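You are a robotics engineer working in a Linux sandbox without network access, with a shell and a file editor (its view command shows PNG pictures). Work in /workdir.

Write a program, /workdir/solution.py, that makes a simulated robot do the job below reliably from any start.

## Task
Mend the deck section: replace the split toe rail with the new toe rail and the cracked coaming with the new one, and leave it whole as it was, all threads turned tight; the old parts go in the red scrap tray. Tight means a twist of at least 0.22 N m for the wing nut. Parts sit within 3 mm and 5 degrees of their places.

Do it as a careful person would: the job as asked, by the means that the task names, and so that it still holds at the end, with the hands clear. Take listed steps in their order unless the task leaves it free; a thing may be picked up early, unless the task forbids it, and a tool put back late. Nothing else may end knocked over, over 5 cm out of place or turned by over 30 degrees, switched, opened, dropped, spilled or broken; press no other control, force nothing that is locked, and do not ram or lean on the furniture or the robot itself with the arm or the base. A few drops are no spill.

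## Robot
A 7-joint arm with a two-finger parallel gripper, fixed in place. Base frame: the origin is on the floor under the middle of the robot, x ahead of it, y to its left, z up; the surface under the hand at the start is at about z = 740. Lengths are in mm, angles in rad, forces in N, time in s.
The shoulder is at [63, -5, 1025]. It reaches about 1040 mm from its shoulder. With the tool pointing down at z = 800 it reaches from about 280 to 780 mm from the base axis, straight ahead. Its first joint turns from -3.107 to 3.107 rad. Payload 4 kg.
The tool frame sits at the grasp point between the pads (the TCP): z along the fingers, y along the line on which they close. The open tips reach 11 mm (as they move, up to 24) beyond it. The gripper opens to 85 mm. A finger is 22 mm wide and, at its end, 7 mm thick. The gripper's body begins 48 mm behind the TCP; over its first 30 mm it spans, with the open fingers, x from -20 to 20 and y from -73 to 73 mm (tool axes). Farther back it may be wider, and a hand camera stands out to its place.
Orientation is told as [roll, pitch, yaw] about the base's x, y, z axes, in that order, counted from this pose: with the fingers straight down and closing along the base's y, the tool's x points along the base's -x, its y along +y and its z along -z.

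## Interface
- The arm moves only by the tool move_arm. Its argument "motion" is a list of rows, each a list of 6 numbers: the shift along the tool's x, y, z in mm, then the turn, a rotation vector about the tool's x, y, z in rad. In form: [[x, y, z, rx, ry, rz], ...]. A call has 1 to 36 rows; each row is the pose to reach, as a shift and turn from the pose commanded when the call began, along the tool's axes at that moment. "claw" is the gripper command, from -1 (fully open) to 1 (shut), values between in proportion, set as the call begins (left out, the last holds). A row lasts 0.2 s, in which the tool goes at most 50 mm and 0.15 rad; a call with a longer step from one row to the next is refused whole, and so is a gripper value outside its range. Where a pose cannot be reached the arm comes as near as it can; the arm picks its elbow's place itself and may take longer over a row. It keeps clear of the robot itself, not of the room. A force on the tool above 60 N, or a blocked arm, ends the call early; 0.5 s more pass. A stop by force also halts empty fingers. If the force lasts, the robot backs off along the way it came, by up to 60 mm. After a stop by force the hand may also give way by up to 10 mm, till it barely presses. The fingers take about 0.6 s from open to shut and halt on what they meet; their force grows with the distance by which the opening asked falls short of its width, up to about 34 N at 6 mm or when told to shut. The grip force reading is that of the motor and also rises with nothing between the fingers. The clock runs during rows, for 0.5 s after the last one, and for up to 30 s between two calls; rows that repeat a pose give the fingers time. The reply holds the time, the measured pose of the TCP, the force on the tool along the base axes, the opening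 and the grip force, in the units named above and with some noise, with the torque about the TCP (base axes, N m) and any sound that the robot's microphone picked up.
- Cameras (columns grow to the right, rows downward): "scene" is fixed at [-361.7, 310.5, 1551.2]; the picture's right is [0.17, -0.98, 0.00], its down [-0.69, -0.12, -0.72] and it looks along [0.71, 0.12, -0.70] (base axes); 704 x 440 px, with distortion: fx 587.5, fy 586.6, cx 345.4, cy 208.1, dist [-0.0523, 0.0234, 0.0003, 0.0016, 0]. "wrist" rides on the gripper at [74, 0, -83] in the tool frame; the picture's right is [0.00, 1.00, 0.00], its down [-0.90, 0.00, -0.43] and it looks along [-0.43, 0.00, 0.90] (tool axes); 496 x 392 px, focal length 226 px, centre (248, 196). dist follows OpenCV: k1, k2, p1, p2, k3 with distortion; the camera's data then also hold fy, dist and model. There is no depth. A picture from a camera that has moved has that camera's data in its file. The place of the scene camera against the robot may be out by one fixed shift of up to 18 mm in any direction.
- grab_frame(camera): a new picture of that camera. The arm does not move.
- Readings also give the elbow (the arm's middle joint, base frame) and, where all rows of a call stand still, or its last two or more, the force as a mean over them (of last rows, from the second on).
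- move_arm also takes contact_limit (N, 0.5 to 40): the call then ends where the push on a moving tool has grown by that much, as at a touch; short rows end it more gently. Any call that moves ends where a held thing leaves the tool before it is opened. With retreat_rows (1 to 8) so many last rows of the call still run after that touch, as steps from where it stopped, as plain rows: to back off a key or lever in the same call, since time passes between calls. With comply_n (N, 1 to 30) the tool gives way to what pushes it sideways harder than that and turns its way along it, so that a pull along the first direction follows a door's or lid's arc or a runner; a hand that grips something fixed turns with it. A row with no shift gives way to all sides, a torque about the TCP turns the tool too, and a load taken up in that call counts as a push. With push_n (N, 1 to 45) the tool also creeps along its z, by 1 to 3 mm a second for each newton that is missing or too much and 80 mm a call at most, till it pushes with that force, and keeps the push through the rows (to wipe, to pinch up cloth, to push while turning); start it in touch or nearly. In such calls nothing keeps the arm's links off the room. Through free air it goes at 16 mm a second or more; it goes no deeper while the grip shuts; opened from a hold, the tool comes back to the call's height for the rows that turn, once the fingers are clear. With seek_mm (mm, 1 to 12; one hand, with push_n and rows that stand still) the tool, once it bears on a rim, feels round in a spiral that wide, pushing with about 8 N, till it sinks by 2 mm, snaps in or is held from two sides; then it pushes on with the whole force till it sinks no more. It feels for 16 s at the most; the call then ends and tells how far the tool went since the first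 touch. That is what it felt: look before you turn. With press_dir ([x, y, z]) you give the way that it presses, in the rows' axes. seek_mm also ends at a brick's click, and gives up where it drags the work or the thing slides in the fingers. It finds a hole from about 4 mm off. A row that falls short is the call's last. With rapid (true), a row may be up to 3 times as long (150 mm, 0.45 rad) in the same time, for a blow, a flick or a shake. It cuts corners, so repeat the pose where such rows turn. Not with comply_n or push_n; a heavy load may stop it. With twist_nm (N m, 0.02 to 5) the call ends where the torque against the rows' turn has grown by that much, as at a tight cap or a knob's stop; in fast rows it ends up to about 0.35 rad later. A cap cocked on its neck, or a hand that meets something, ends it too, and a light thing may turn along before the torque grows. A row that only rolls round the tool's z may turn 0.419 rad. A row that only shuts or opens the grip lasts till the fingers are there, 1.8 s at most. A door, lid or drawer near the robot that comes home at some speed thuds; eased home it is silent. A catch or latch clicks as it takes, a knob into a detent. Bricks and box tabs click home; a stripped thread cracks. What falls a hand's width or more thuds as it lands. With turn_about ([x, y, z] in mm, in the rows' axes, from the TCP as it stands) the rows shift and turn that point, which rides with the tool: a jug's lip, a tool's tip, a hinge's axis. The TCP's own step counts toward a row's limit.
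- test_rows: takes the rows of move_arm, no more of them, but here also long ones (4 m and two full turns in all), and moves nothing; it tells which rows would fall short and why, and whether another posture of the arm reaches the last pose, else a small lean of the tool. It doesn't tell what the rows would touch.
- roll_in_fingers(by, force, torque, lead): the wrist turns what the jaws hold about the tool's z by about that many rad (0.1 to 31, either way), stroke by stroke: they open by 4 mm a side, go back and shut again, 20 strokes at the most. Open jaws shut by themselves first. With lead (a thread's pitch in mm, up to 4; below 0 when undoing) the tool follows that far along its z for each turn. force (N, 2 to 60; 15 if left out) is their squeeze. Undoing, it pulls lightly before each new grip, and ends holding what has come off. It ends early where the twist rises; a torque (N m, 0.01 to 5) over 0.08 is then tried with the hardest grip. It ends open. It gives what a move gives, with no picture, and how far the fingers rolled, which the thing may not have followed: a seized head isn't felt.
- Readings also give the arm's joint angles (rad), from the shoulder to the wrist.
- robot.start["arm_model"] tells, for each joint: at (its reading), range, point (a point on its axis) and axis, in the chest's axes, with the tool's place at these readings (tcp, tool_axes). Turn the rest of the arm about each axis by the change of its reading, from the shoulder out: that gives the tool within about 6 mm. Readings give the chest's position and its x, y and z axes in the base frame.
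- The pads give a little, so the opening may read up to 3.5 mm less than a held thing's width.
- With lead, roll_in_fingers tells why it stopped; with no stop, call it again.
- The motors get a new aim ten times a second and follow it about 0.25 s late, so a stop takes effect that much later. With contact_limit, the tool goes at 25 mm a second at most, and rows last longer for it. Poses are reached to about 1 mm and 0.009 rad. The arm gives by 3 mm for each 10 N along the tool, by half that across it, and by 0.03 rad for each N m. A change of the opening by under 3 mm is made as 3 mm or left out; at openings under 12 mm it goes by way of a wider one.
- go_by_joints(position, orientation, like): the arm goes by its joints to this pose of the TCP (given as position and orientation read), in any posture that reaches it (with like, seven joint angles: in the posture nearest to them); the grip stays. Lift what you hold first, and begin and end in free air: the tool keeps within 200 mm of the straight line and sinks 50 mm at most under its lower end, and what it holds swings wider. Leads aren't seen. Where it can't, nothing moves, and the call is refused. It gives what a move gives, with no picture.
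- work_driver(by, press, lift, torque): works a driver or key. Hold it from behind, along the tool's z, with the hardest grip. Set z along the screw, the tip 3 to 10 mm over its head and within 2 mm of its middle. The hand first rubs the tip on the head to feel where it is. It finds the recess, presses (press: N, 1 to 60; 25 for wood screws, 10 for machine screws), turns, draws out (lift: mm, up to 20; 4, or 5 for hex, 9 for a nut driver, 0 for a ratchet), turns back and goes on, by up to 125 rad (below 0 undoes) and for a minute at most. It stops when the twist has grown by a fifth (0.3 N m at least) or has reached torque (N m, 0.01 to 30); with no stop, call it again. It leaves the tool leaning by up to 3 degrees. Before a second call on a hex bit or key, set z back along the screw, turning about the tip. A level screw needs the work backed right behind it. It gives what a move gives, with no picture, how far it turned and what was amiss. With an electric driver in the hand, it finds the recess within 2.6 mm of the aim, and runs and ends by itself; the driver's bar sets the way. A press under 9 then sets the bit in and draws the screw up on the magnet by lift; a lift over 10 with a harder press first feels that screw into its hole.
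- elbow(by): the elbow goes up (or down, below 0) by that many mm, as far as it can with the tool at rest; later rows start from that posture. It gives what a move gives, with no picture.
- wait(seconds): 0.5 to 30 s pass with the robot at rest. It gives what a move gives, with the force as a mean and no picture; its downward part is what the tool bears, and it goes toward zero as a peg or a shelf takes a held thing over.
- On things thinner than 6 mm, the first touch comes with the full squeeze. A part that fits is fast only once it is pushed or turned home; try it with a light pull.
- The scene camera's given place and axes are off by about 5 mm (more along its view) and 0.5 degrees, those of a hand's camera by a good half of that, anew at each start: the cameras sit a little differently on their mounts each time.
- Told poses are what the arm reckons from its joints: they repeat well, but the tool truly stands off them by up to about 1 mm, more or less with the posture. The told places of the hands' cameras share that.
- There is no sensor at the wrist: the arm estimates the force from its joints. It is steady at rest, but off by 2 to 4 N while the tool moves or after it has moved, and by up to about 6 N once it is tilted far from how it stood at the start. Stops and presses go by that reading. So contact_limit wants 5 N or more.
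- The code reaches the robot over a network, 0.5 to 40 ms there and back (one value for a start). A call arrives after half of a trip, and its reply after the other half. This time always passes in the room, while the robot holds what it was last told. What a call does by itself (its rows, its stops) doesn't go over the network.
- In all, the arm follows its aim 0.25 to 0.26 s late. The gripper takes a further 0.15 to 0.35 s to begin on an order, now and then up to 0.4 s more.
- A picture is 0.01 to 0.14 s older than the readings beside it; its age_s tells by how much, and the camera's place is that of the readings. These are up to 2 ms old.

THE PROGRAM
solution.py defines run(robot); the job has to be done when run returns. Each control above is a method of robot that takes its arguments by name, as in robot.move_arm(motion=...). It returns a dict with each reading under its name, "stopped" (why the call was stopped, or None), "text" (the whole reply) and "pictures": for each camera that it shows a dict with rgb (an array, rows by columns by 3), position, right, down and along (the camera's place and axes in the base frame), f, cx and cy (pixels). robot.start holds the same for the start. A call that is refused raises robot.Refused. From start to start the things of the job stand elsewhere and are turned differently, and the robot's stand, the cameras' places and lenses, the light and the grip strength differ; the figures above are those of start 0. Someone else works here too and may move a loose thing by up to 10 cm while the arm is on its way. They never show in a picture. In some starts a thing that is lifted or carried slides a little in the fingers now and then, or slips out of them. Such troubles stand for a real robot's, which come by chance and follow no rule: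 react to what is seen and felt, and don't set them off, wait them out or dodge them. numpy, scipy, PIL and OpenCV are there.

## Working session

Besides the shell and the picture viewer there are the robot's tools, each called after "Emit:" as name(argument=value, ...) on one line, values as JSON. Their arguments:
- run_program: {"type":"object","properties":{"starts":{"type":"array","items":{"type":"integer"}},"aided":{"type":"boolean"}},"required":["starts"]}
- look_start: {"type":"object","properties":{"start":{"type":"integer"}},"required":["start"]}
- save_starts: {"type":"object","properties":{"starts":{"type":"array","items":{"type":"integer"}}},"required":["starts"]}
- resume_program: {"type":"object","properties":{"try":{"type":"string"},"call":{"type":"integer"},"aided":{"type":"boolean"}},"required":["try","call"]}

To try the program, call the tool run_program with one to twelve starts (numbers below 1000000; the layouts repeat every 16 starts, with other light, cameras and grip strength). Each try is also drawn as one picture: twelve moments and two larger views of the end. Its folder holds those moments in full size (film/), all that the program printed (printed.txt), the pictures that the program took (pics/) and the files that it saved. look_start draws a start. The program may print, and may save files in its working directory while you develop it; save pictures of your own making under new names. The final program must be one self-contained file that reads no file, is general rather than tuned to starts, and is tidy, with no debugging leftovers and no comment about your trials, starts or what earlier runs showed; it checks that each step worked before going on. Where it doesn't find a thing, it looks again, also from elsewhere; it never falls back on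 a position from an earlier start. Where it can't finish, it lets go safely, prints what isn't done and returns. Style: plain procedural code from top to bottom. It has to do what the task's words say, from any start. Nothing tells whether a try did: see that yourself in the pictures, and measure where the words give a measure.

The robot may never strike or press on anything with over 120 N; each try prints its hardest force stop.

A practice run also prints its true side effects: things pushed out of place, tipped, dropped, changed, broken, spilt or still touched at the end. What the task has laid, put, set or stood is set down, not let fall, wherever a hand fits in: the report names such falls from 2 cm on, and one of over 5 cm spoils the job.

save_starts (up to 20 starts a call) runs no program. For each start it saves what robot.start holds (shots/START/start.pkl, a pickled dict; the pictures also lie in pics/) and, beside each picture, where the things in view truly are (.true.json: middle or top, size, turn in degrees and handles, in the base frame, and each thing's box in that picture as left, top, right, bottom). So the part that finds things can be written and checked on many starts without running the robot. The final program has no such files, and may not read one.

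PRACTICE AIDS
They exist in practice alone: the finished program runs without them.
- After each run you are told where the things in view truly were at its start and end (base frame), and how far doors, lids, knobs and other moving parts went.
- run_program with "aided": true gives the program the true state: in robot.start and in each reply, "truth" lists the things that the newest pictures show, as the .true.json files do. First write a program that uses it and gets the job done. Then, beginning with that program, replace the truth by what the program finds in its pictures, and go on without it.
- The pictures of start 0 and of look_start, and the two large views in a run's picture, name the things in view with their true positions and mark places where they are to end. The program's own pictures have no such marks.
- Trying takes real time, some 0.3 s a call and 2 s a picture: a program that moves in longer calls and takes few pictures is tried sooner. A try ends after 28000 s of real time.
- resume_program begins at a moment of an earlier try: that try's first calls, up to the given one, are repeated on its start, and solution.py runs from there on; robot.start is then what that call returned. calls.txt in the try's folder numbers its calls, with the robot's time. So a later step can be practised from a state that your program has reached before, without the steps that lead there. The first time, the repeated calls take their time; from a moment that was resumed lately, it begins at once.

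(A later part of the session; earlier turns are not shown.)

```bash
cd /workdir && cat dev/f_job.py; cat dev/harness.py; cat /tmp/g.sh; cat dev/ed.py
```

```text
# ---------------------------------------------------------------- the job

def on_stud(nut):
    return np.abs(PLACES[nut] - seat(nut))[:3, 3].max() < THREAD + 2 and upright(PLACES[nut])


def on_table(name):
    return moved(PLACES[name], skin(name))[:, 2].max() < TABLE + SIZES[name][2] + 8


def in_tray(name):
    points = moved(np.linalg.inv(PLACES[TRAY]) @ PLACES[name], skin(name))
    return (np.abs(points[:, :2]) < SIZES[TRAY][:2] / 2).all() and points[:, 2].min() < 0


def seated(name):
    ends = lattice([-HOLE_AT, HOLE_AT], [0], [0])
    return np.abs(moved(PLACES[name], ends) - moved(facing(seat(name), PLACES[name]), ends)).max() < 4.5


def fetch(name, targets, second_best=()):
    """Finds the thing and picks it up for one of the targets, first moving it to where that can be done."""
    for _ in range(6):
        if name not in S['screwed']:
            locate(name)
        if name in NUTS and on_stud(name):
            unscrew(name)
            return targets[0]
        grips = grasps(name) if name in BARS or upright(PLACES[name]) else []
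        if on_side(name) and name not in (OLD_RAIL, OLD_COAMING):
            if stand_up(name):
                continue
        else:
            plan = plan_grasp(name, grips, targets) or plan_grasp(name, grips, second_best)
            if plan:
                return pick_up(name, plan)
        if name in NUTS:
            shift_nut(name)
            continue
        plan = plan_grasp(name, grips, both_ways(free_spots(name, PLACES[DECK][:3, 3], 6)))
        if plan:
            set_down(pick_up(name, plan))
        else:
            drag(name)
    raise Trouble('the %s does not come to lie where it can be gripped' % name)


def take_off_nut(nut):
    if nut not in S['screwed']:
        locate(nut)
    if not on_table(nut):
        strip = TRACK if nut in NUTS[:2] else CAP
        kept = free_spots(strip, seat(strip)[:3, 3], 1)
        fetch(nut, both_ways(free_spots(nut, seat(nut)[:3, 3], 4, *kept)))
        park(seat(nut)[:3, 3], *kept)
        locate(nut)
    if not on_table(nut):
        raise Trouble('the %s is not on the table' % nut)


def take_off_strip(name):
    locate(name)
    if not on_table(name):
        set_down(fetch(name, both_ways(free_spots(name, seat(name)[:3, 3], 4))))
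        locate(name)
    if not on_table(name):
        raise Trouble('the %s is not on the table' % name)


def scrap(name):
    locate(TRAY)
    locate(name)
    if not in_tray(name) or (name not in S['rested'] and plan_grasp(name, grasps(name), tray_spots(name))):
        target = fetch(name, tray_spots(name))
        within = np.linalg.inv(PLACES[TRAY]) @ target
        carry_to(target)
        if not recognise(S['view'], TRAY):
            locate(TRAY)
        set_down(PLACES[TRAY] @ within)
        locate(name)
    if not in_tray(name):
        raise Trouble('the %s is not in the tray' % name)


def fit_bar(name):
    targets = both_ways([seat(name)])
    onto_studs(fetch(name, targets[:1], targets[1:]) if name in (TRACK, CAP) else fetch(name, targets))
    locate(name)
    if not seated(name):
        raise Trouble('the %s is not on its seat' % name)


def fit_nut_on(nut):
    targets = both_ways([seat(nut)])
    fetch(nut, targets)
    start_thread(nut, max(targets, key=lambda target: pose_at(target @ S['grasp'])[5]))
    tighten(nut)


def steps():
    """The steps of the job in their order, each with the thing it deals with and the words for it."""
    for old, new, strip, nuts in ((OLD_RAIL, NEW_RAIL, TRACK, NUTS[:2]), (OLD_COAMING, NEW_COAMING, CAP, NUTS[2:])):
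        yield from [(take_off_nut, nut, 'take off the %s') for nut in nuts]
        yield take_off_strip, strip, 'take off the %s'
        yield scrap, old, 'put the %s in the tray'
        yield fit_bar, new, 'fit the %s'
        yield fit_bar, strip, 'put the %s back'
        yield from [(fit_nut_on, nut, 'screw the %s on tight') for nut in nuts]
    yield scrap, OLD_RAIL, 'see that the %s is still in the tray'
    yield scrap, OLD_COAMING, 'see that the %s is still in the tray'


def back_off():
    """Frees the hand after a step went wrong; what it still holds is set down first."""
    if S['held']:
        park(S['aim'][:3])
    set_opening(max(TURNING_GAP, min(85, S['width'] + 10)))
    go(drawn_in(backed(S['aim'], 50)))


def give_up():
    """Lowers what the hand may still hold until it stands, lets go of it and draws back."""
    if S['held']:
        lower(S['aim'][2] - TABLE, 8, step=5)
        let_go()
    back_off()


def attempt(action, *things, tries=6):
    """Runs the action, backing off and starting it anew after each trouble; tells whether it came through."""
    for count in range(tries):
        try:
            if count:
                back_off()
            action(*things)
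            return True
        except (Trouble, S['robot'].Refused) as trouble:
            print('Trouble: %s.' % trouble)
    return False


def begin(robot):
    start = robot.start
    PLACES.clear()
    SIZES.update({name: np.array(shape, float) for name, shape in SHAPES.items()})
    S.clear()
    S.update(robot=robot, held=None, screwed=set(NUTS), fallen=set(), doubted=set(), rested={}, felt={},
             mount=np.zeros(6), clutter=np.full(MAP_SHAPE, TABLE), table=np.zeros(MAP_SHAPE, np.uint8),
             aim=pose_of(np.array(start['position'], float), axes_of([0, 0, 0, *start['orientation']])))
    take_readings(start)


def run(robot):
    begin(robot)
    left = list(steps())
    if attempt(survey, tries=2):
        while left and attempt(*left[0][:2]):
            del left[0]
    if left:
        attempt(give_up, tries=1)
    attempt(travel, high_pose(0.6, 0.3), tries=2)
    for _, name, words in left:
        print('Not done: %s.' % (words % name))
    if not left:
        print('The deck section is mended.')

import pickle, time, traceback, functools, os
np.set_printoptions(precision=1, suppress=True, linewidth=220)
DEV = dict(calls=0, truth={}, depth=0, t=0, views=[])
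def log(*a):
    if 'f' not in DEV: DEV['f'] = open('log.txt', 'w')
    print(f"{DEV['calls']:4d} {DEV['t']:6.0f} " + ' ' * DEV['depth'], *a, file=DEV['f'], flush=True)
class Spy:
    def __init__(self, robot): self.r = robot; self.start = robot.start; self.Refused = robot.Refused
    def __getattr__(self, k):
        def call(**kw):
            DEV['calls'] += 1
            r = getattr(self.r, k)(**kw); DEV['t'] = r.get('t', DEV['t']); DEV['reply'] = r
            if 'truth' in r: DEV['truth'] = r['truth']
            DEV.setdefault('arm', []).append((DEV['calls'], k, r.get('t'), r.get('position'), r.get('orientation'), r.get('joint angles'), r.get('elbow'), r.get('force'), r.get('gripper_width')))
            if k == 'grab_frame': DEV['pic'] = r['pictures']['wrist']
            extra = [l for l in r['text'].split('\n') if any(w in l for w in ('sound', 'short', 'thud', 'crack', 'click'))]
            if r['stopped'] and 'as much' not in r['stopped'] or extra: log('!', k, (r['stopped'] or '')[:70], r['position'], 'w', r['gripper_width'], [e[:110] for e in extra])
            return r
        return call
def truth_error(name):
    if name not in PLACES: return 'gone'
    key = 'wing nut' if name in NUTS else 'red scrap tray' if name == TRAY else name
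    ts = [t for t in DEV['truth'] if t['name'] == key and 'centre' in t]
    F = PLACES[name]
    own = np.linalg.inv(PLACES[DECK]) @ F if DECK in PLACES else F
    s = f"at {own[:3,3]} yaw {np.degrees(heading(own[:,0])):.0f} up {F[2,2]:.2f}"
    if not ts: return s
    t = min(ts, key=lambda t: np.linalg.norm(F[:3,3] - t['centre']))
    return s + f" err {F[:3,:3].T @ (F[:3,3] - t['centre'])} {np.degrees(wrap(heading(F[:,0]) - np.radians(t['yaw']), PI)):.1f} tilt {t['tilt']}"
def traced(fn, show=None, enter=False):
    f = globals()[fn]
    @functools.wraps(f)
    def g(*a, **k):
        names = [x for x in a if isinstance(x, str)] + [x[0] for x in a if isinstance(x, list) and x and isinstance(x[0], str)] or [S.get('held')]
        if enter: log('>', fn, names[0])
        DEV['depth'] += enter; t0 = time.process_time()
        try: r = f(*a, **k)
        finally: DEV['depth'] -= enter
        if show: log(fn, names[0], show(r, names[0]), f'[{time.process_time() - t0:.1f}s]' if time.process_time() - t0 > 3 else '')
        return r
    globals()[fn] = g
_make_view = make_view
def make_view(picture, opening):
    DEV['views'].append(dict(call=DEV['calls'], pic=picture, width=opening, truth=DEV['truth'], places=dict(PLACES), sizes=dict(SIZES), mount=S['mount'], tint=S.get('table tint'), held=S.get('held')))
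    return _make_view(picture, opening)
_fit = fit
for fn in ('fit', 'fit_nut'): traced(fn, lambda r, n: f"q {r:.2f} {truth_error(n)}")
_cih = check_in_hand
def check_in_hand():
    global fit
    Q = []; keep, fit = fit, lambda *a, **k: Q.append(_fit(*a, **k)) or Q[-1]
    try: r = _cih()
    finally: fit = keep
    log('in hand', S['held'], r, f"n {len(Q)} q {max(Q):.2f} {truth_error(S['held'])}"); return r
_fit_tumbled = fit_tumbled
def fit_tumbled(views, name, near):
    global fit
    t0 = time.process_time(); keep, fit = fit, _fit
    try: r = _fit_tumbled(views, name, near)
    finally: fit = keep
    log('NOTE tumbled', name, len(views), f"Q {r:.2f} side {on_side(name)} {truth_error(name)} {time.process_time() - t0:.0f}s"); return r
traced('plan_grasp', lambda r, n: r and f"shift {r[0][:3,3]} lean {pose_at(PLACES[n] @ r[0])[4]:.2f} open {r[2]} twist {wrist_twist(pose_at(PLACES[n] @ r[0])):.1f} {wrist_twist(pose_at(r[3] @ r[0])):.1f} endlean {pose_at(r[3] @ r[0])[4]:.2f}")
traced('lower', lambda r, n: f"short {r:.1f} w {S['width']} {'touch' if S['stopped'] else ''} " + (truth_error(n) if n else ''))
traced('align_deck', lambda r, n: f"{S['felt'][n]} {PLACES[DECK][:2,3]} {np.degrees(heading(PLACES[DECK][:,0])):.2f}")
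traced('tighten', lambda r, n: truth_error(n))
traced('free_spots', lambda r, n: f"{len(r)} {r and (np.linalg.inv(PLACES[DECK]) @ r[0])[:2,3]}")
traced('find_deck', lambda r, n: f"{S['mount'][:3]} {np.degrees(S['mount'][3:])} {truth_error(CAP)}")
_send = send
def send(poses, *a, **k):
    r = _send(poses, *a, **k)
    if S['stopped'] == 'out of reach': log('NOTE fell short', poses[-1], S['now'], np.array(S['joints']), DEV['reply']['force'])
    return r
_sink = sink_onto
def sink_onto(*a):
    c = DEV['calls']; r = _sink(*a)
    if DEV['calls'] - c > 2: log('NOTE probes', (DEV['calls'] - c + 1) // 3, r, S['held'])
    return r
for fn in TRACE: traced(fn, enter=True)
_do_step = attempt
def attempt(step, *names, **k):
    if k: return _do_step(step, *names, **k)
    name = names[0]
    DEV['step'] = DEV.get('step', -1) + 1
    if DEV['step'] < DEV.get('skip', 0): return True
    if DEV['step'] >= STOP_AT: raise SystemExit
    pickle.dump((DEV['calls'], {**{k: v for k, v in S.items() if k not in ('robot',)}, 'sizes': dict(SIZES)}, dict(PLACES)), open(f"step{DEV['step']:02d}.pkl", 'wb'))
    log('=== STEP', DEV['step'], step.__name__, name)
    return _do_step(step, name)
_print = print
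def print(*a, **k):
    if 'file' not in k: log('SAID', *a, S.get('width'))
    _print(*a, **k)
_run, _begin = run, begin
def run(robot):
    global survey, begin
    if RESUME:
        DEV['calls'], s, p = pickle.load(open(f'/workdir/runs/{RESUME[0]}/step{RESUME[1]:02d}.pkl', 'rb')); DEV['skip'] = RESUME[1]
        def begin(r): _begin(r); aim, now = S['aim'], S['now']; S.update(s); PLACES.update(p); SIZES.update(s.get('sizes', {}))
        def survey(): pass
    try: _run(Spy(robot))
    except SystemExit: pass
    except Exception: log(traceback.format_exc()); print('CRASH', traceback.format_exc()[-100:])
    finally:
        pickle.dump(DEV.get('arm'), open('arm.pkl', 'wb'))
        if KEEP: pickle.dump(DEV['views'], open('views.pkl', 'wb'))
for d in /workdir/runs/$1*; do echo "## $d"; grep -h "tumbled\|SAID\|stand_up\|> drag\|> wipe\|fell short\|> search\|CRASH\|Error\|shift_nut" $d/log.txt | sed 's/  */ /g; s/NOTE tumbled//; s/SAID Trouble: //; s/ up 1.00//; s/^ *\([0-9]*\) [0-9]* /\1 /' | cut -c1-130 | tail -n +${3:-1} | head -${2:-20}; done
import re, glob
def put(text):
    """Replaces each top-level function of this text in the file that has it; new ones go before the next known one."""
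    parts = re.split(r'\n\n\n(?=def )', text.strip('\n'))
    pending = ''
    for p in parts:
        name = re.match(r'def (\w+)', p).group(1)
        for f in sorted(glob.glob('/workdir/dev/[a-h]_*.py')):
            s = open(f).read()
            m = re.search(r'^def %s\(.*?(?=\n\n\n|\n*\Z)' % name, s, flags=re.S | re.M)
            if m:
                open(f, 'w').write(s[:m.start()] + pending + p + s[m.end():]); pending = ''; break
        else: pending += p + '\n\n\n'
    assert not pending, pending[:60]
def sub(old, new):
    hits = [(f, open(f).read()) for f in glob.glob('/workdir/dev/[a-h]_*.py')]
    assert sum(s.count(old) for f, s in hits) == 1, (sum(s.count(old) for f, s in hits), old)
    for f, s in hits:
        if old in s: open(f, 'w').write(s.replace(old, new))
def drop(name):
    for f in glob.glob('/workdir/dev/[a-h]_*.py'):
        s = open(f).read(); open(f, 'w').write(re.sub(r'^def %s\(.*?\n\n\n' % name, '', s, count=1, flags=re.S | re.M))
```

```bash
cd /workdir && cat dev/d_find.py
```

```text
# ---------------------------------------------------------------- getting about

def pivoted(angle):
    """The held thing's frame in the tool's frame, had it tipped this far between the pads."""
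    pads = frame([0, 0, 10])
    return pads @ frame(np.zeros(3), spin([0, angle, 0])) @ np.linalg.inv(pads) @ np.linalg.inv(S['grasp'])


def riding_points():
    """The hand and what it holds, with room for that to tip, as points in the tool frame."""
    points = [hand_points(S['width'])]
    if S['held']:
        points += [moved(pivoted(angle), skin(S['held'], 16)) for angle in (-S['sway'], S['sway'])]
    return np.vstack(points)


def cleared(poses, margin):
    """The poses, raised over what lies under them and drawn into the arm's reach."""
    poses, points = np.array(poses), riding_points()
    for _ in range(3):
        poses[:, 2] += np.maximum(0, margin - headroom(poses, points, margin, [S['held']]))
        if all(overreach(pose) <= 0 and not cramped(pose) for pose in poses):
            break
        poses = np.array([drawn_in(pose) for pose in poses])
    return poses


def travel(goal, margin=12.0):
    """Goes to the pose through free air, over whatever is in the way and no higher than that needs."""
    if abs(S['joints'][2]) > 0.6:
        take_readings(S['robot'].elbow(by=300))
    start, best = S['aim'], None
    stride = 1 if S['held'] else 2
    inward = np.r_[SHOULDER[:2] - (start + goal)[:2] / 2, 0, 0, 0, 0]
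    for pull, share in itertools.product((0, 90), (0.5, 0, 1)):
        via = (start + goal) / 2 + pull * inward / np.linalg.norm(inward)
        via[5] = start[5] + share * (goal[5] - start[5])
        poses = cleared([start] + path(via, goal, step=23, swing=0.14 / stride), margin)
        heights = np.minimum(np.maximum.accumulate(poses[:, 2]), np.maximum.accumulate(poses[::-1, 2])[::-1])
        poses[:, 2] = maximum_filter1d(heights, 2 * stride + 1)
        cost = len(poses) + heights.max() / 8
        if best is None or cost < best[0]:
            best = cost, [drawn_in(pose) for pose in [*poses[:-1:stride], poses[-1]]]
        if heights.max() < max(start[2], goal[2], TABLE + 200) + 30:
            break
    if not go(*best[1], goal, step=30 if S['held'] else 48):
        raise Trouble('the arm was stopped on its way: ' + S['stopped'])
    S['aim'] = S['aim'] + 0.3 * (S['now'] - S['aim'])


def look_from(pose):
    travel(cleared([pose], 25)[0], 20)
    return snap()


def high_pose(azimuth, lean):
    return hand(SHOULDER + [470 * np.cos(azimuth), 470 * np.sin(azimuth), 95], azimuth - PI, lean)


def pose_over(place, yaw, distance, lean=0.4):
    """A pose from which the camera sees the place at this distance, a little over the picture's middle."""
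    axes = axes_of([0, 0, 0, 0, lean, yaw])
    return pose_of(place - axes @ (CAMERA_IN_TOOL + distance * np.array([-0.3, 0, 0.954])), axes)


def straighten_arm():
    """Brings the arm to its plain posture, elbow up and the last joint in the middle of its range."""
    for azimuth in (np.clip(heading(S['now'][:3] - SHOULDER), -0.1, 1.3), 0.9, 0.5, 0.1):
        pose = high_pose(azimuth, 0.3)
        try:
            reply = S['robot'].go_by_joints(position=list(pose[:3]), orientation=[0, pose[4], wrap(pose[5])],
                                            like=[azimuth, 0.2, 0, 1.3, 0, 1.3, 0])
        except S['robot'].Refused:
            continue
        S['aim'] = pose
        take_readings(reply)
        return
    go(high_pose(0.6, 0.3))


# ---------------------------------------------------------------- finding things

LEVEL = np.array([15, 15, 0, 0, 0, 0.1])
DECK_PARTS = [OLD_RAIL, TRACK, OLD_COAMING, CAP]


def lying_places(views, name):
    """Where the thing may lie, by its colour."""
    if name in NUTS:
        return brass_spots(views, name)
    height = SIZES[name][2]
    return [place @ frame(-height / 2 * UP)
            for place in likely_places(views, name, TABLE + height, SIZES[name][1])]


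def match(view, name):
    """Fits the thing to the view, and tells from 0 to 1 how well it fits."""
    if name in NUTS:
        return fit_nut(view, name)
    rise = np.abs(PLACES[name][2, :3]).clip(0, 1)
    return fit([view], [name], np.r_[15 * np.sqrt(1 - rise ** 2), 0.1 * rise]) * has_colour(view, name)


def recognise(view, name):
    """How well the view shows the thing near its last known place, which is then put right; else 0."""
    last = PLACES[name]
    quality = match(view, name)
    if quality > 0.54:
        rested = S['rested'].get(name)
        if name in NUTS and rested is not None and np.linalg.norm(rested[:3, 3] - PLACES[name][:3, 3]) < 2.5:
            PLACES[name][:3, 3] = rested[:3, 3]
        return quality
    for place in lying_places([view], name)[:4]:
        if np.linalg.norm(place[:2, 3] - last[:2, 3]) < (40 if name in NUTS else 150):
            PLACES[name] = facing(place, last)
            quality = match(view, name)
            if quality > (0.54 if name in NUTS else 0.65):
                return quality
    PLACES[name] = last
    return 0


def look_at(name, afresh=False):
    """Takes a picture from where the most of the thing's place shows; afresh, from another side than now."""
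    where, options = PLACES[name], []
    distance = 170 if name in NUTS else 340 if name == TRAY else 290 + SIZES[name][2] / 2
    points = moved(where, skin(name, 14) * [1.1, 1.5, 1.02])
    view = dict(S['view'], open=past_fingers(S['view']['open'].shape, S['width']))
    for turn, lean in itertools.product(np.arange(4) * PI / 2, (0.4, 0.15, 0.7)):
        pose = cleared([pose_over(where[:3, 3], heading(where[:, 0]) + turn, distance, lean)], 25)[0]
        view['camera'] = tool_frame(pose) @ S['eye']
        far = np.linalg.norm(view['camera'][:3, 3] - where[:3, 3]) / distance
        swing = abs(pose[5] - S['aim'][5])
        cost = (far + abs(lean - 0.4) + 0.08 * swing + 0.06 * abs(wrist_twist(pose)) + 9 * (afresh and swing < 0.8)
                - 4 * in_sight(view, points, [name]).mean() + 9 * (abs(wrist_twist(pose)) > 2.5))
        options.append((cost, len(options), pose))
    return look_from(min(options)[2])


def views_of(place, distance, sides):
    place = np.r_[place[:2], TABLE + 30]
    return [look_from(pose_over(place, heading(place - SHOULDER) - PI + yaw, distance, lean)) for yaw, lean in sides]


def found_tumbled(name):
    """Looks from all sides at the place of a bar that has fallen, and tells whether it lies round there."""
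    set_opening(85)
    views, last = [], PLACES[name]
    for yaws in ((-2.3, -0.8, 0.8, 2.3), (1.55, 0, -1.55)):
        near = PLACES[name][:3, 3]
        views += views_of(near, 350, [(yaw, -0.15) for yaw in yaws])
        quality = fit_tumbled(views, name, near)
        PLACES[name] = facing(PLACES[name], last)
        if quality > 0.88:
            break
    S['match'] = min(quality, 1)
    return quality > 0.65


def found_at(name, place):
    """Looks closely at this place, from two sides if in doubt, and tells whether the thing is there."""
    PLACES[name] = place
    if name in BARS and name in S['fallen']:
        return found_tumbled(name)
    S['match'] = first = recognise(look_at(name), name)
    if first > 0.62 or (name in NUTS and not first):
        return first > 0
    S['match'] = recognise(look_at(name, afresh=True), name)
    return S['match'] > 0.56 or (name in BARS and first > 0)


def search(name, views, last, tried):
    """Goes through the places where these views may show the thing, until it is found."""
    PLACES.pop(name, None)
    places = lying_places(views, name)
    if name in NUTS:
        order = [rank + np.linalg.norm(place[:2, 3] - last[:2, 3]) / 40 for rank, place in enumerate(places)]
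        places = [places[index] for index in np.argsort(order)]
    for place in [place for place in places if all(np.abs(place - other).max() > 12 for other in tried)][:5]:
        tried.append(place)
        if found_at(name, place if last is None else facing(place, last)):
            return True
    PLACES.pop(name, None)
    return False


def sweeps():
    """Gives ever more views of the table from high up."""
    views = []
    for lean, azimuths in ((0.3, (1.4, 0.65, -0.1)), (0.65, (-0.7, 0.1, 0.9, 1.7)), (0.1, (1.9, 1.0, 0.3, -0.6))):
        views = views + [look_from(high_pose(azimuth, lean)) for azimuth in azimuths]
        outline_table(views)
        yield views


def search_views(last):
    """Gives views round the last known place, then of the whole table, then close ones all round the deck."""
    if last is not None:
        yield views_of(last[:3, 3], 320, ((-PI / 2, 0.2), (0, 0.7), (PI / 2, 0.2)))
    yield from sweeps()
    for place in moved(PLACES[DECK], lattice([0, -260, 260], [0, 170, -130], [0])):
        yield views_of(place, 260, ((-0.8, 0.25), (0.8, 0.25)))


def locate(name):
    """Finds the thing anew, where it was last known or elsewhere."""
    if S['in view'] == name:
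        return
    last, tried = PLACES.get(name), []
    guesses = [] if last is None else [last]
    if name in S['fallen']:
        rested = S['rested'].pop(name, last)
        if name in NUTS:
            guesses = [facing(guess, last) for guess in (seat(name) @ frame(THREAD * UP), rested)
                       if guess is not last and np.linalg.norm(guess[:2, 3] - last[:2, 3]) < 25]
    if not (any(found_at(name, guess) for guess in guesses)
            or any(search(name, views, last, tried) for views in search_views(last))):
        PLACES.update({} if last is None else {name: last})
        S['fallen'].add(name)
        raise Trouble('the %s was not found' % name)
    S['fallen'].discard(name)
    S['in view'] = name


def set_deck(where):
    PLACES[DECK] = where
    PLACES.update({name: seat(name) for name in DECK_PARTS + NUTS})


def find_deck(views):
    """Finds the deck by its yellow cap, and from close views of it also how the camera truly sits."""
    for place in likely_places(views, CAP, TABLE + 138, SIZES[CAP][1]):
        fits = []
        for flip in (0, PI):
            set_deck(nudged(place, [0, 0, -SIZES[CAP][2] / 2, 0, 0, flip]) @ frame(-np.array(SEATS[CAP])))
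            fits.append((fit(views, [DECK] + DECK_PARTS, LEVEL, reaches=(8, 6, 4, 3)), flip, PLACES[DECK]))
        set_deck(max(fits)[2])
        close = [look_from(pose_at(PLACES[DECK] @ tool_frame(np.array(pose))))
                 for pose in ([60, -57, 180, 0, 0, PI], [0, 0, 240, 0, 0, -PI / 2],
                              [0, -57, 220, 0, 0.35, -PI / 2], [-60, -57, 180, 0, 0, 0])]
        for depth in (0, -8, 8):
            S['mount'] = np.r_[0, 0, depth, 0, 0, 0.0]
            set_deck(max(fits)[2])
            if fit(close, [DECK] + DECK_PARTS, LEVEL, np.r_[3, 3, 7, [0.006] * 3], (10, 8, 6, 4, 3, 2, 2)) > 0.7:
                set_deck(PLACES[DECK])
                return close
    S['mount'] = np.zeros(6)
    PLACES.clear()
    return []


def survey():
    """Finds the deck, the tray and the new parts, and maps the rest of the table."""
    straighten_arm()
    for views in sweeps():
        for name in (TRAY, NEW_RAIL, NEW_COAMING):
            for place in lying_places(views, name)[:1]:
                PLACES[name] = place
        close = find_deck(views)
        if close:
            break
    else:
        raise Trouble('the deck was not found')
    map_table(views + close)
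    for name in (TRAY, NEW_RAIL, NEW_COAMING):
        locate(name)
        close.append(S['view'])
    map_table(views + close)
```

```bash
cd /workdir && cat dev/c_vision.py
```

```text
# ---------------------------------------------------------------- seeing

# A tint is the logarithm of red and of blue over green, less that of the table. The tint of each
# thing lies near a line from its dullest to its richest look; the last number tells how near.
COLOURS = {NEW_RAIL: ((0.55, -0.6), (0.75, -1.1), 0.13), NEW_COAMING: ((0.7, -0.42), (1.15, -0.75), 0.13),
           OLD_RAIL: ((0.31, -0.3), (0.35, -0.37), 0.05), OLD_COAMING: ((0.31, -0.3), (0.35, -0.37), 0.05),
           TRACK: ((0.22, -0.16), (0.4, -0.4), 0.08), CAP: ((0.37, -0.46), (0.47, -0.7), 0.07),
           TRAY: ((0.9, -0.29), (1.6, -0.45), 0.11)}
BRASS = np.array([0.65, -1.05])


def make_view(picture, opening):
    """A wrist picture with its camera's frame and its colours counted from those of the table."""
    rgb = np.asarray(picture['rgb'], np.float32)
    light = np.log(cv2.GaussianBlur(rgb, (0, 0), 0.7) + 4)
    tint = light[..., ::2] - light[..., 1:2]
    blueness = tint[..., 1] - tint[..., 0]
    blue = (blueness > max(0.15, 0.6 * np.percentile(blueness, 97))) & (rgb[..., 2] > 50)
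    if blue.mean() > 0.08:
        S['table tint'] = np.median(tint[blue], axis=0)
    tint = tint - S.get('table tint', np.array([-0.21, 0.15], np.float32))
    axes = np.array([picture['right'], picture['down'], picture['along']], float).T
    return dict(image=np.sqrt(cv2.GaussianBlur(rgb, (0, 0), 0.6)), tint=tint.astype(np.float32),
                camera=frame(picture['position'], axes), f=picture['f'], open=past_fingers(rgb.shape[:2], opening),
                centre=np.array([picture['cx'], picture['cy']], float) - 0.5)


def past_fingers(shape, opening):
    """The pixels of a wrist picture that the fingers leave free."""
    rows, columns = np.indices(shape)
    beside = np.abs(columns - shape[1] / 2) > 0.8 * opening - 5
    return ((rows < np.interp(opening, [50, 85], [332, 322]))
            & ~(beside & (rows > np.interp(opening, [30, 85], [210, 222]))))


def snap():
    send([S['aim']])
    picture = S['robot'].grab_frame(camera='wrist')['pictures']['wrist']
    S['view'] = make_view(picture, S['width'])
    S['eye'] = np.linalg.inv(tool_frame(S['now'])) @ S['view']['camera']
    return S['view']


def camera_of(view, mount=None):
    return nudged(view['camera'], S['mount'] if mount is None else mount)


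def project(view, points, mount=None):
    camera = camera_of(view, mount)
    local = (points - camera[:3, 3]) @ camera[:3, :3]
    return view['centre'] + view['f'] * local[..., :2] / np.maximum(local[..., 2:], 1e-3)


def sample(image, pixels):
    """The image at these pixels, and zero outside it."""
    flat = np.clip(pixels, -9, 9999).reshape(-1, 2).astype(np.float32)
    padded = np.resize(flat, (len(flat) // 500 + 1, 500, 2))
    values = cv2.remap(image.astype(np.float32), padded, None, cv2.INTER_LINEAR)
    return values.reshape(-1, *image.shape[2:])[:len(flat)].reshape(pixels.shape[:-1] + image.shape[2:])


def in_picture(view, pixels):
    return sample(view['open'], pixels) > 0.99


def in_sight(view, points, skip=()):
    eye = camera_of(view)[:3, 3]
    return in_picture(view, project(view, points)) & (entry(eye, points - eye, -0.8, skip) > 0.995)


def tableness(view):
    return np.clip((0.24 - np.linalg.norm(view['tint'], axis=-1)) / 0.1, 0, 1)


def likeness(view, name):
    """For each pixel, from 0 to 1, how well it has the colour of this thing."""
    dull, rich, near = COLOURS[name]
    line, tint = np.subtract(rich, dull), view['tint'] - dull
    off = tint - np.clip(tint @ line / (line @ line), 0, 1)[..., None] * line
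    return np.clip(2.5 - 2 * np.linalg.norm(off, axis=-1) / near, 0, 1)


def seen_from_above(views, masks, height, unseen):
    """The masks laid out on the map at this height, as a mean over the views that show each cell."""
    points, total, count = map_points(height), 0.0, 0.0
    for view, mask in zip(views, masks):
        pixels = project(view, points)
        shown = in_picture(view, pixels)
        total, count = total + shown * sample(mask, pixels), count + shown
    return np.where(count > 0, total / np.maximum(count, 1), unseen).astype(np.float32)


def outline_table(views):
    """Marks the table on the map, as the hull of all that shows its blue."""
    blue = seen_from_above(views, [tableness(view) > 0.5 for view in views], TABLE, 0) > 0.3
    cells = np.argwhere(cv2.erode(np.uint8(blue), np.ones((5, 5))))[:, ::-1].astype(np.int32)
    if len(cells):
        cv2.fillConvexPoly(S['table'], cv2.convexHull(cells), 1)


def likely_places(views, name, height, width, count=3):
    """Level frames at this height where a face of the thing's length and this width has its colour."""
    layer = seen_from_above(views, [likeness(view, name) for view in views], height, 0.3) - 0.3
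    length = SIZES[name][0]
    reach = int(np.hypot(length, width) / 2 / MAP_CELL) + 5
    cells = MAP_CELL * lattice(*[np.arange(-reach, reach + 1)] * 2).reshape(2 * reach + 1, -1, 2)
    yaws, scores = np.arange(0, PI, PI / 72), []
    for yaw in yaws:
        beyond = (np.abs(cells @ turned(yaw)[:2, :2]) - [length / 2, width / 2]).max(-1)
        inner, ring = np.clip(0.5 - beyond / MAP_CELL, 0, 1), (beyond > 2) & (beyond < 16)
        scores.append(cv2.filter2D(layer, -1, inner / inner.sum() - 0.6 * ring / ring.sum(),
                                   borderType=cv2.BORDER_CONSTANT))
    best, which, points, places = np.max(scores, 0), np.argmax(scores, 0), map_points(height), []
    best *= S['table']
    while len(places) < count and best.max() > 0.2:
        cell = np.unravel_index(best.argmax(), MAP_SHAPE)
        places.append(frame(points[cell], turned(yaws[which[cell]])))
        best[np.linalg.norm(points - points[cell], axis=-1) < 90] = 0
    return places


def rectangle(length, width, height, gap):
    """Points round a level rectangle, each with the way that its edge runs."""
    xs, ys = spaced(4 - length / 2, length / 2 - 4, gap), spaced(4 - width / 2, width / 2 - 4, gap / 2)
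    return np.vstack([lattice(xs, [-width / 2, width / 2], [height], [1], [0], [0]),
                      lattice([-length / 2, length / 2], ys, [height], [0], [1], [0])])


def outline(name):
    """Points on the edges of a thing, in its own frame, each with the way that its edge runs."""
    length, width, height = SHAPES[name]
    if name == DECK:
        return np.vstack([rectangle(length, width, height / 2, 12), rectangle(341, 60, height / 2, 12)])
    if name == TRAY:
        rim = rectangle(length - 4, width - 4, height / 2 - 1, 12)
        return rim[(np.abs(rim[:, :2]) < [length / 2 - 16, width / 2 - 16]).any(1)]
    round_hole = np.arange(0, 2 * PI, PI / 8)
    cos, sin, flat = np.cos(round_hole), np.sin(round_hole), 0 * round_hole
    edges = [rectangle(length, width, z, 10) for z in (-height / 2, height / 2)]
    edges += [np.c_[x + HOLE_RADIUS * cos, HOLE_RADIUS * sin, flat + z, -sin, cos, flat]
              for x in (-HOLE_AT, HOLE_AT) for z in (-height / 2, height / 2)]
    edges.append(lattice([-length / 2, length / 2], [-width / 2, width / 2],
                         spaced(4 - height / 2, height / 2 - 4, 8), [0], [0], [1]))
    return np.vstack(edges)[:, [0, 2, 1, 3, 5, 4]] if on_side(name) else np.vstack(edges)


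def edges_near(view, points, ways, reach):
    """The sharpest edge across each of these edge points: its pixel, its normal and its sharpness."""
    pixels = project(view, points)
    along = project(view, points + ways) - pixels
    along /= np.linalg.norm(along, axis=1, keepdims=True) + 1e-9
    across = along[:, ::-1] * [1, -1]
    steps = np.arange(-reach - 1, reach + 1.1, 0.5)
    lines = pixels[:, None] + steps[:, None] * across[:, None]
    profile = sum(sample(view['image'], lines + side * along[:, None]) for side in (-1, 0, 1)) / 3
    slope = np.linalg.norm(profile[:, 2:] - profile[:, :-2], axis=-1)
    before, middle, after = slope[:, :-2], slope[:, 1:-1], slope[:, 2:]
    peaks = middle * ((middle >= before) & (middle > after))
    pick = (np.minimum(peaks, 1.5) + 0.1 * peaks) * np.exp(-(steps[2:-2] / reach) ** 2)
    at = np.arange(len(points)), pick.argmax(1)
    bend = np.minimum(before[at] - 2 * middle[at] + after[at], -1e-6)
    offset = steps[2:-2][at[1]] + 0.5 * np.clip((before[at] - after[at]) / (2 * bend), -0.5, 0.5)
    return pixels + offset[:, None] * across, across, peaks[at]


def fit(views, names, spread, mount_spread=np.zeros(6), reaches=(10, 6, 3, 2)):
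    """Moves the things as one until their edges lie on those in the views.

    The spreads tell how far the first thing and the camera's mount may be off along their own axes.
    Returns the share of the edge points in sight that have an edge on them: of those on lengthwise
    edges or of the others, whichever is less; a kind that hardly shows counts as doubtful.
    """
    origin, mount = PLACES[names[0]], S['mount']
    within = {name: np.linalg.inv(origin) @ PLACES[name] for name in names}
    points = np.vstack([moved(within[name], outline(name)[:, :3]) for name in names])
    ways = np.vstack([outline(name)[:, 3:] @ within[name][:3, :3].T for name in names])
    scale, state = np.r_[spread, mount_spread], np.zeros(12)

    def misses(trial):
        where, change = nudged(origin, (trial * scale)[:6]), (trial * scale)[6:]
        return np.concatenate([((project(view, moved(where, own), mount + change) - pixels) * across).sum(1)
                               for view, own, pixels, across in found])

    for reach in reaches:
        where, found, shown, sharp = PLACES[names[0]], [], [], []
        for view in views:
            visible = in_sight(view, moved(where, points))
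            if visible.any():
                pixels, across, sharpness = edges_near(view, moved(where, points[visible]),
                                                       ways[visible] @ where[:3, :3].T, reach)
                clear = sharpness > 0.3
                found.append((view, points[visible][clear], pixels[clear], across[clear]))
                shown += list(np.abs(ways[visible, 0]) > 0.99)
                sharp += list(clear)
        if sum(sharp) < 20:
            return 0.0
        for _ in range(5):
            miss = misses(state)
            slopes = np.stack([(misses(state + 1e-3 * unit) - miss) / 1e-3 if size else 0 * miss
                               for unit, size in zip(np.eye(12), scale)], 1)
            weighted = slopes.T / (1 + (3 * miss / reach) ** 2)
            state -= np.linalg.solve(weighted @ slopes + np.eye(12), weighted @ miss + state)
        S['mount'] = mount + (state * scale)[6:]
        PLACES.update({name: nudged(origin, (state * scale)[:6]) @ within[name] for name in names})
    lengthwise, hit = np.array(shown), np.array(sharp)
    distance = np.linalg.norm(views[0]['camera'][:3, 3] - origin[:3, 3])
    hit[hit.copy()] = np.abs(misses(state)) < max(1.4, 1.4 * views[0]['f'] / distance)
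    return min(hit[group].mean() if group.sum() >= 6 else 0.6 for group in (lengthwise, ~lengthwise))


def has_colour(view, name):
    """Whether what shows of the thing's place has the thing's colour."""
    points = moved(PLACES[name], skin(name) * [0.97, 0.6, 1])
    points = points[in_sight(view, points)]
    return len(points) > 10 and sample(likeness(view, name), project(view, points)).mean() > 0.4


def silhouettes(view, names, margin):
    """The pixels on which these things lie, each grown by the margin."""
    cover = np.zeros(view['open'].shape, np.uint8)
    for name in set(names) & set(PLACES):
        for middle, size in boxes_of(name):
            corners = moved(PLACES[name], middle + lattice(*[(-h, h) for h in np.array(size) / 2 + margin]))
            if (moved(np.linalg.inv(camera_of(view)), corners)[:, 2] > 10).all():
                cv2.fillConvexPoly(cover, cv2.convexHull(np.rint(project(view, corners)).astype(np.int32)), 1)
    return cover > 0


def box_edges(middle, size):
    """The twelve edges of a box, as pairs of points."""
    corners = middle + lattice(*[(-h, h) for h in np.array(size) / 2])
    return corners[np.array([(i, i + bit) for bit in (4, 2, 1) for i in range(8) if not i & bit])]


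def at_height(view, pixels, height):
    """The points at this height that lie on these pixels."""
    camera, local = camera_of(view), (pixels - view['centre']) / view['f']
    ways = np.concatenate([local, np.ones_like(local[..., :1])], -1) @ camera[:3, :3].T
    return camera[:3, 3] + ways * ((height - camera[2, 3]) / np.minimum(ways[..., 2], -0.1))[..., None]


def covered(view, edges, lines, slack):
    """For each of these edges in space and each line in the view, how much of the line lies on the edge."""
    first, last = np.moveaxis(project(view, edges).astype(np.float32), -2, 0)
    length = np.linalg.norm(last - first, axis=-1, keepdims=True) + 1e-6
    along = (last - first) / length
    on, off = ([way @ ends.T - (way * first).sum(-1, keepdims=True) for ends in (lines[:, 0], lines[:, 1])]
               for way in (along, along[..., ::-1] * np.float32([1, -1])))
    return (np.abs(on[1].clip(0, length) - on[0].clip(0, length))
            * np.maximum(0, 1 - (off[0] ** 2 + off[1] ** 2) / (2 * slack ** 2)))


def strange_lines(view, name, near):
    """The longest straight lines near this point that border on the thing's colour and edge no known thing."""
    found = [cv2.createLineSegmentDetector().detect(np.uint8(15 * view['image'][..., i]))[0] for i in (0, 2)]
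    lines = np.float32([line for part in found if part is not None for line in part]).reshape(-1, 2, 2)
    run = lines[:, 1] - lines[:, 0]
    length = np.linalg.norm(run, axis=1)
    points = lines[:, :1] + np.linspace(0.1, 0.9, 7)[:, None] * run[:, None]
    aside = 3 * (run[:, ::-1] * [1, -1] / length[:, None])[:, None]
    colour = np.maximum(*[sample(likeness(view, name), points + side * aside).mean(1) for side in (-1, 1)])
    known = np.vstack([moved(PLACES[other], box_edges(*box))
                       for other in set(PLACES) - {name} for box in boxes_of(other)])
    middles = at_height(view, points[:, 3], TABLE + 30)
    length *= ((colour > 0.5) & in_picture(view, points).all(1) & (on_map(S['clutter'], middles) < TABLE + 50)
               & (np.linalg.norm((middles - near)[:, :2], axis=1) < 330)
               & (covered(view, known, lines, 3).max(0) < 0.5 * length))
    return lines[[index for index in np.argsort(-length)[:30] if length[index] > 16]]


def guesses_along(view, lines, name, chance, count=12000):
    """Random middles and attitudes for the bar, each with an upper edge on one of these lines."""
    weights = ((lines[:, 1] - lines[:, 0]).astype(float) ** 2).sum(1)
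    leaning = chance.random(count) < 0.5
    slope = (leaning * chance.normal(0, 20, count))[:, None] * [-1, 1]
    ends = at_height(view, chance.choice(lines, count, p=weights / weights.sum()),
                     TABLE + chance.triangular(5, 10, 190, (count, 1)) + slope)
    run = ends[:, 1] - ends[:, 0]
    span = np.linalg.norm(run, axis=1)
    roll = chance.integers(2, size=count) * PI / 2 + leaning * chance.normal(0, 0.25, count)
    turns = Rotation.from_euler('xyz', np.c_[roll, -np.arcsin(run[:, 2] / span), heading(run.T)])
    half, rising = np.array(SHAPES[name]) / 2, turns.as_matrix()[:, 2, 1:]
    level = np.abs(rising) < np.abs(rising).max(1, keepdims=True)
    sides = np.where(level, chance.choice([-1, 1], (count, 1)), np.sign(rising))
    within = np.c_[chance.uniform(-1, 1, count) * np.maximum(half[0] - span / 2, 0), sides * half[1:]]
    return ends.mean(1) - turns.apply(within), turns


def tumbled_places(views, name, near, count=6):
    """Frames in any attitude in which the bar's edges lie on the most lines that nothing else accounts for."""
    seen = [(view, lines) for view in views for lines in [strange_lines(view, name, near)] if len(lines)]
    chance, edges, places = np.random.default_rng(0), box_edges(0, SHAPES[name]), []
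    if not seen:
        return places

    def score(middles, turns, slack):
        points = middles[:, None, None] + np.einsum('nij,ekj->neki', turns.as_matrix(), edges)
        return (sum(np.sqrt(covered(view, points, lines, slack).max(1).sum(1)) for view, lines in seen)
                * (points[..., 2].min((1, 2)) > TABLE - 8) * on_map(S['table'], middles))

    middles, turns = zip(*[guesses_along(view, lines, name, chance) for view, lines in seen])
    middles, turns = np.vstack(middles), Rotation.concatenate(turns)
    scores = score(middles, turns, 5)
    while len(places) < count and scores.max() > 0:
        middle, turn = middles[scores.argmax()], turns[int(scores.argmax())]
        scores[(np.abs(turn.inv().apply(middles - middle)) < [60, 12, 12]).all(1)] = 0
        for size in 0.8 ** np.arange(10):
            trials = np.r_[np.zeros((1, 6)), size * chance.normal(0, [12, 3, 3, 0.2, 0.03, 0.03], (100, 6))]
            shifted, tipped = middle + turn.apply(trials[:, :3]), turn * Rotation.from_rotvec(trials[:, 3:])
            best = int(score(shifted, tipped, 1.5 + 3 * size).argmax())
            middle, turn = shifted[best], tipped[best]
        places.append(frame(middle, turn.as_matrix()))
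    return places


def fit_tumbled(views, name, near):
    """Puts the bar, standing, on its side or leaning, where it best fits the views; tells how well that is."""
    fits = [(0, 0, on_side(name), PLACES[name])]
    for place, quarter, level in itertools.product(tumbled_places(views, name, near), (0, 1), (True, False)):
        quarters = round(np.arctan2(place[2, 1], place[2, 2]) / (PI / 2))
        lay(name, (quarters + quarter) % 2)
        PLACES[name] = nudged(place, [0, 0, 0, -quarters * PI / 2, 0, 0])
        if level:
            height = ground(place[None, :3, 3], 0, [name], False)[0] + SIZES[name][2] / 2
            PLACES[name] = frame(np.r_[place[:2, 3], height], turned(heading(place[:, 0])))
        quality = fit(views, [name], [10, 4, 0, 0, 0, 0.03] if level else [10, 4, 4, 0.1, 0.03, 0.03],
                      reaches=(8, 5, 3, 2)) * any(has_colour(view, name) for view in views)
        fits.append((quality + 0.1 * level, len(fits), on_side(name), PLACES[name]))
    quality, _, sideways, PLACES[name] = max(fits)
    lay(name, sideways)
    return quality


def brassiness(view):
    """For each pixel, from 0 to 1, how far it stands out from its surroundings toward brass."""
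    coded = np.clip(128 + 80 * view['tint'], 0, 255).astype(np.uint8)
    around = (np.dstack([cv2.medianBlur(coded[..., i].copy(), 51) for i in (0, 1)]) - 128.0) / 80
    toward = BRASS - around
    share = ((view['tint'] - around) * toward).sum(-1) / np.maximum((toward ** 2).sum(-1), 0.15)
    return np.clip((share - 0.08) / 0.5, 0, 1)


def fit_for_brass(view, nut, more=()):
    """The pixels where brass would be this nut: not those of the other nuts or of wood of that colour."""
    wood = silhouettes(view, [NEW_RAIL, NEW_COAMING, *more], 3) & ~silhouettes(view, [TRACK], -2)
    return view['open'] & ~wood & ~silhouettes(view, set(NUTS) - {nut}, 2)


def brass_spots(views, nut):
    """Upright frames for the nut at the specks of brass on the table or the deck, the clearest first."""
    specks = []
    for view in views:
        brass = brassiness(view) * fit_for_brass(view, nut, [CAP])
        speck = cv2.GaussianBlur(brass, (0, 0), 4) - cv2.GaussianBlur(brass, (0, 0), 16)
        rows, columns = np.nonzero((speck == cv2.dilate(speck, np.ones((25, 25)))) & (speck > 0.15))
        eye = camera_of(view)[:3, 3]
        ways = at_height(view, np.c_[columns, rows], TABLE + 7) - eye
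        far = np.minimum(1, entry(eye, ways, 4, [nut]))
        specks += zip(-speck[rows, columns], map(tuple, eye + far[:, None] * ways))
    spots = []
    for _, spot in sorted(specks):
        spot = np.array(spot)
        if (on_map(S['table'], spot) and on_map(S['clutter'], spot) <= TABLE
                and all(np.linalg.norm(spot[:2] - other[:2, 3]) > 25 for other in spots)):
            spots.append(nut_rests(nut, spot)[0][0])
    return spots


def nut_rests(nut, place):
    """The ways in which the nut can rest at this place: on a stud, or on its foot, its wings or its side."""
    yaws = np.arange(0, PI, PI / 8)
    for other in NUTS:
        if np.linalg.norm(seat(other)[:2, 3] - place[:2]) < 9:
            return [[frame(seat(other)[:3, 3] + THREAD * UP, turned(yaw)) for yaw in yaws]]
    floor = np.r_[place[:2], ground(place[None], 0, [nut], False)[0]]
    return [[frame(floor + height * UP, turned(yaw) @ spin([roll, 0, 0])) for yaw in yaws]
            for roll, height in ((0, 10.5), (PI, 10.5), (LYING, 7), (-LYING, 7))]


def nut_pieces():
    """The boss, the wings and the mouth of the hole as convex bodies, in the nut's own frame."""
    angles = np.arange(0, 2 * PI, PI / 8)
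    rings = [np.c_[radius * np.cos(angles), radius * np.sin(angles), z + 0 * angles]
             for radius, z in ((8.3, -10.5), (7, 1.5), (4.5, 1.5))]
    profile = [(7, -9.5), (14, -6.5), (20.5, 2.5), (20.5, 7.5), (18, 10.5), (14, 9.5), (7, -0.5)]
    wing = np.array([(x, y, z) for x, z in profile for y in (-1.8, 1.8)])
    return [np.vstack(rings[:2]), wing, wing * [-1, 1, 1], rings[2]]


def climb(score, start, spread, rounds=12, tries=30):
    """The frame near this one with the best score, found by ever narrower random trials."""
    def tried(change):
        return frame(start[:3, 3] + change[:3], spin(change[3:]) @ start[:3, :3])

    chance, mean, spread = np.random.default_rng(0), np.zeros(6), np.array(spread, float)
    for _ in range(rounds):
        trials = mean + spread * chance.standard_normal((tries, 6))
        best = trials[np.argsort([-score(tried(trial)) for trial in trials])[:tries // 5]]
        mean, spread = best.mean(0), 0.4 * spread + 0.6 * best.std(0)
    return tried(mean)


def fit_nut(view, nut):
    """Moves the nut until its shape covers the brass in the view; returns how well they overlap."""
    pieces, place = nut_pieces(), PLACES[nut][:3, 3]
    middle, zoom = project(view, place), 2 * np.linalg.norm(camera_of(view)[:3, 3] - place) / view['f']
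    window = middle + (lattice(np.arange(160), np.arange(160))[:, ::-1].reshape(160, 160, 2) - 80) / zoom
    brass, telling = sample(brassiness(view), window), sample(fit_for_brass(view, nut), window)

    def shape_at(where):
        shape = np.zeros((160, 160), np.uint8)
        for piece, mark in zip(pieces, (1, 1, 1, 2)):
            corners = 80 + zoom * (project(view, moved(where, piece)) - middle)
            cv2.fillConvexPoly(shape, cv2.convexHull(np.rint(8 * corners).astype(np.int32)), mark, shift=3)
        return shape

    def gain(where):
        inside = shape_at(where) == 1
        return ((brass[inside] - 0.45) * telling[inside]).sum()

    def overlap(where):
        shape = shape_at(where)
        near = cv2.dilate(np.uint8(shape > 0), np.ones((21, 21))) * (shape == 0)
        return ((brass * telling)[shape == 1].sum()
                / ((0.25 + 0.75 * telling)[shape == 1].sum() + (brass * telling * near).sum() + 1))

    def alike(where):
        return np.abs(where[2, :3] - PLACES[nut][2, :3]).max() < 0.05

    starts = [max(rests, key=gain) for rests in nut_rests(nut, place)]
    starts += [frame(start[:3, 3], PLACES[nut][:3, :3]) for start in starts if alike(start)]
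    best = max((climb(gain, start, [4, 4, 0, 0, 0, 0.25]) for start in starts),
               key=lambda where: overlap(where) + 0.04 * alike(where))
    if overlap(best) < 0.62:
        leaning = climb(gain, best, [3, 3, 0, 0.4, 0.4, 0.3], 20, 50)
        best = leaning if overlap(leaning) > overlap(best) + 0.1 else best
    PLACES[nut] = facing(best, PLACES[nut])
    return overlap(best)


def map_table(views):
    """Maps the bare table, and how high unknown things on it may reach, by where its blue shows."""
    outline_table(views)
    blues = [tableness(view) for view in views]
    bare = seen_from_above(views, [blue > 0.5 for blue in blues], TABLE, 0) > 0.05
    strange = seen_from_above(views, [view['open'] & ~silhouettes(view, PLACES, 6) for view in views], TABLE, 0) > 0.05
    points = map_points(TABLE)
    behind = moved(np.linalg.inv(PLACES[DECK]), points)[..., 1] > -SIZES[DECK][1] / 2
    solid = cv2.morphologyEx(np.uint8(strange & ~bare & behind), cv2.MORPH_OPEN, np.ones((4, 4))) > 0
    heights = np.full(MAP_SHAPE, TABLE, np.float32)
    for height in np.arange(TABLE + 20, TABLE + 300, 20):
        heights[solid] = height
        for view, blue in zip(views, blues):
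            solid[solid] = sample(blue * view['open'], project(view, map_points(height)[solid])) < 0.5
    S['clutter'] = cv2.dilate(heights, np.ones((5, 5)))
    bare |= ground(points, 16, clutter=False) > TABLE
    S['table edge'] = MAP_CELL * cv2.distanceTransform(np.uint8(bare | behind), cv2.DIST_L2, 5)
    S['bare'] = MAP_CELL * cv2.distanceTransform(np.uint8(bare), cv2.DIST_L2, 5)
```

```bash
cd /workdir && ls runs | tail -14; cat dev/lg.py; awk '$1>=405 && $1<=530' runs/035_start58/log.txt | cut -c1-190 | head -50
```

```text
033_start35
034_start35
035_start35
035_start48
035_start49
035_start50
035_start51
035_start52
035_start53
035_start54
035_start55
035_start56
035_start57
035_start58
"""lg.py RUN [from to] : a terse view of a run's log"""
import sys, glob, re
for d in sorted(glob.glob(f'/workdir/runs/{sys.argv[1]}*')):
    L = open(d + '/log.txt').read().split('\n'); print('##', d.split('/')[-1], L[-2][:12])
    if len(sys.argv) > 2:
        for l in L:
            m = re.match(r'\s*(\d+) ', l)
            if l and (m and int(sys.argv[2]) <= int(m.group(1)) <= int(sys.argv[3])): print(re.sub(r' +', ' ', l)[:190])
        continue
    step = ''; seen = {}
    for l in L:
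        if not re.match(r'\s*\d+ |\S', l) or 'torque grew' in l or 'it sank' in l: continue
        if '=== STEP' in l: step = l.split('STEP')[1].split()[0]; continue
        q = re.search(r' q ([\d.]+)', l); e = re.search(r'err \[([^\]]*)\]', l)
        big = e and max(abs(float(x)) for x in e.group(1).split()[:2]) > (6 if 'tray' in l else 3.5)
        if (any(k in l for k in ('SAID', 'shift_nut', 'drag', ' ! ', 'feel_for', 'Error', 'Lost', 'search', 's]', 'NOTE')) or big or (q and float(q.group(1)) < .6 and ' deck ' not in l)):
            c = l.split()[0]; seen[c] = seen.get(c, 0) + 1
            if seen[c] < 4 or ' q ' not in l: print('s' + step, re.sub(r' +', ' ', l)[:170])
    print('tight:', [re.search(r'yaw (-?\d+).*', l).group(1) for l in L if ' tighten ' in l and 'yaw' in l], 'steps', step)
 409    742  ! move_arm stopped in row 12: the torque grew by the amount asked; the commanded  [259.3, 471.8, 858.2] w 14.3 []
 410    743  ! move_arm stopped in row 3: the torque grew by the amount asked; the commanded p [259.3, 471.9, 858.4] w 14.3 []
 412    745  tighten wing nut 2 at [-100.   -57.    79.5] yaw -65 up 1.00 err [-0.3 -0.6  0.5] -21.4 tilt 0 
 412    745  === STEP 8 take_off_nut wing nut 3
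 412    745  free_spots coaming cap 1 [  -0. -152.] 
 412    745  free_spots wing nut 3 4 [450.  52.] 
 412    745  > unscrew wing nut 3
 416    756   lower None short 0.1 w 49.9   
 428    779   align_deck wing nut 3 [478.8 408.9] [370.6 442.1] -44.95 
 472    873   ! move_arm stopped in row 8: the held thing left the tool; the commanded pose is  [474.9, 426.7, 916.8] w 0.0 []
 472    873  SAID Trouble: the wing nut 3 does not turn. 0.0
 472    873  > back_off None
 474    875  free_spots coaming cap 1 [  -0. -152.] 
 474    875  free_spots wing nut 3 4 [450.  52.] 
 474    875  > unscrew wing nut 3
 478    888   lower None short -0.3 w 50.4   
 496    915   align_deck wing nut 3 [478.4 408.8] [370.2 441.9] -44.95 
 498    917  free_spots wing nut 3 30 [450.  52.] 
 498    917  > set_down wing nut 3
 502    930   lower wing nut 3 short 8.7 w 14.8 touch at [450.4  51.1 -10. ] yaw -0 up 1.00 err [0.2 1.4 0. ] -23.2 tilt 1 
 507    937  fit_nut wing nut 3 q 0.81 at [451.6  52.7 -10.5] yaw 22 up 1.00 err [ 1.5  1.9 -0.5] -0.5 tilt 0 
 507    937  === STEP 9 take_off_nut wing nut 4
 507    937  free_spots coaming cap 1 [   0. -152.] 
 507    937  free_spots wing nut 4 4 [-250.  -86.] 
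 507    937  > unscrew wing nut 4
 510    947   lower None short -0.6 w 49.7   
 522    970   align_deck wing nut 4 [337.1 550.3] [370.3 442.1] -45.02 
```

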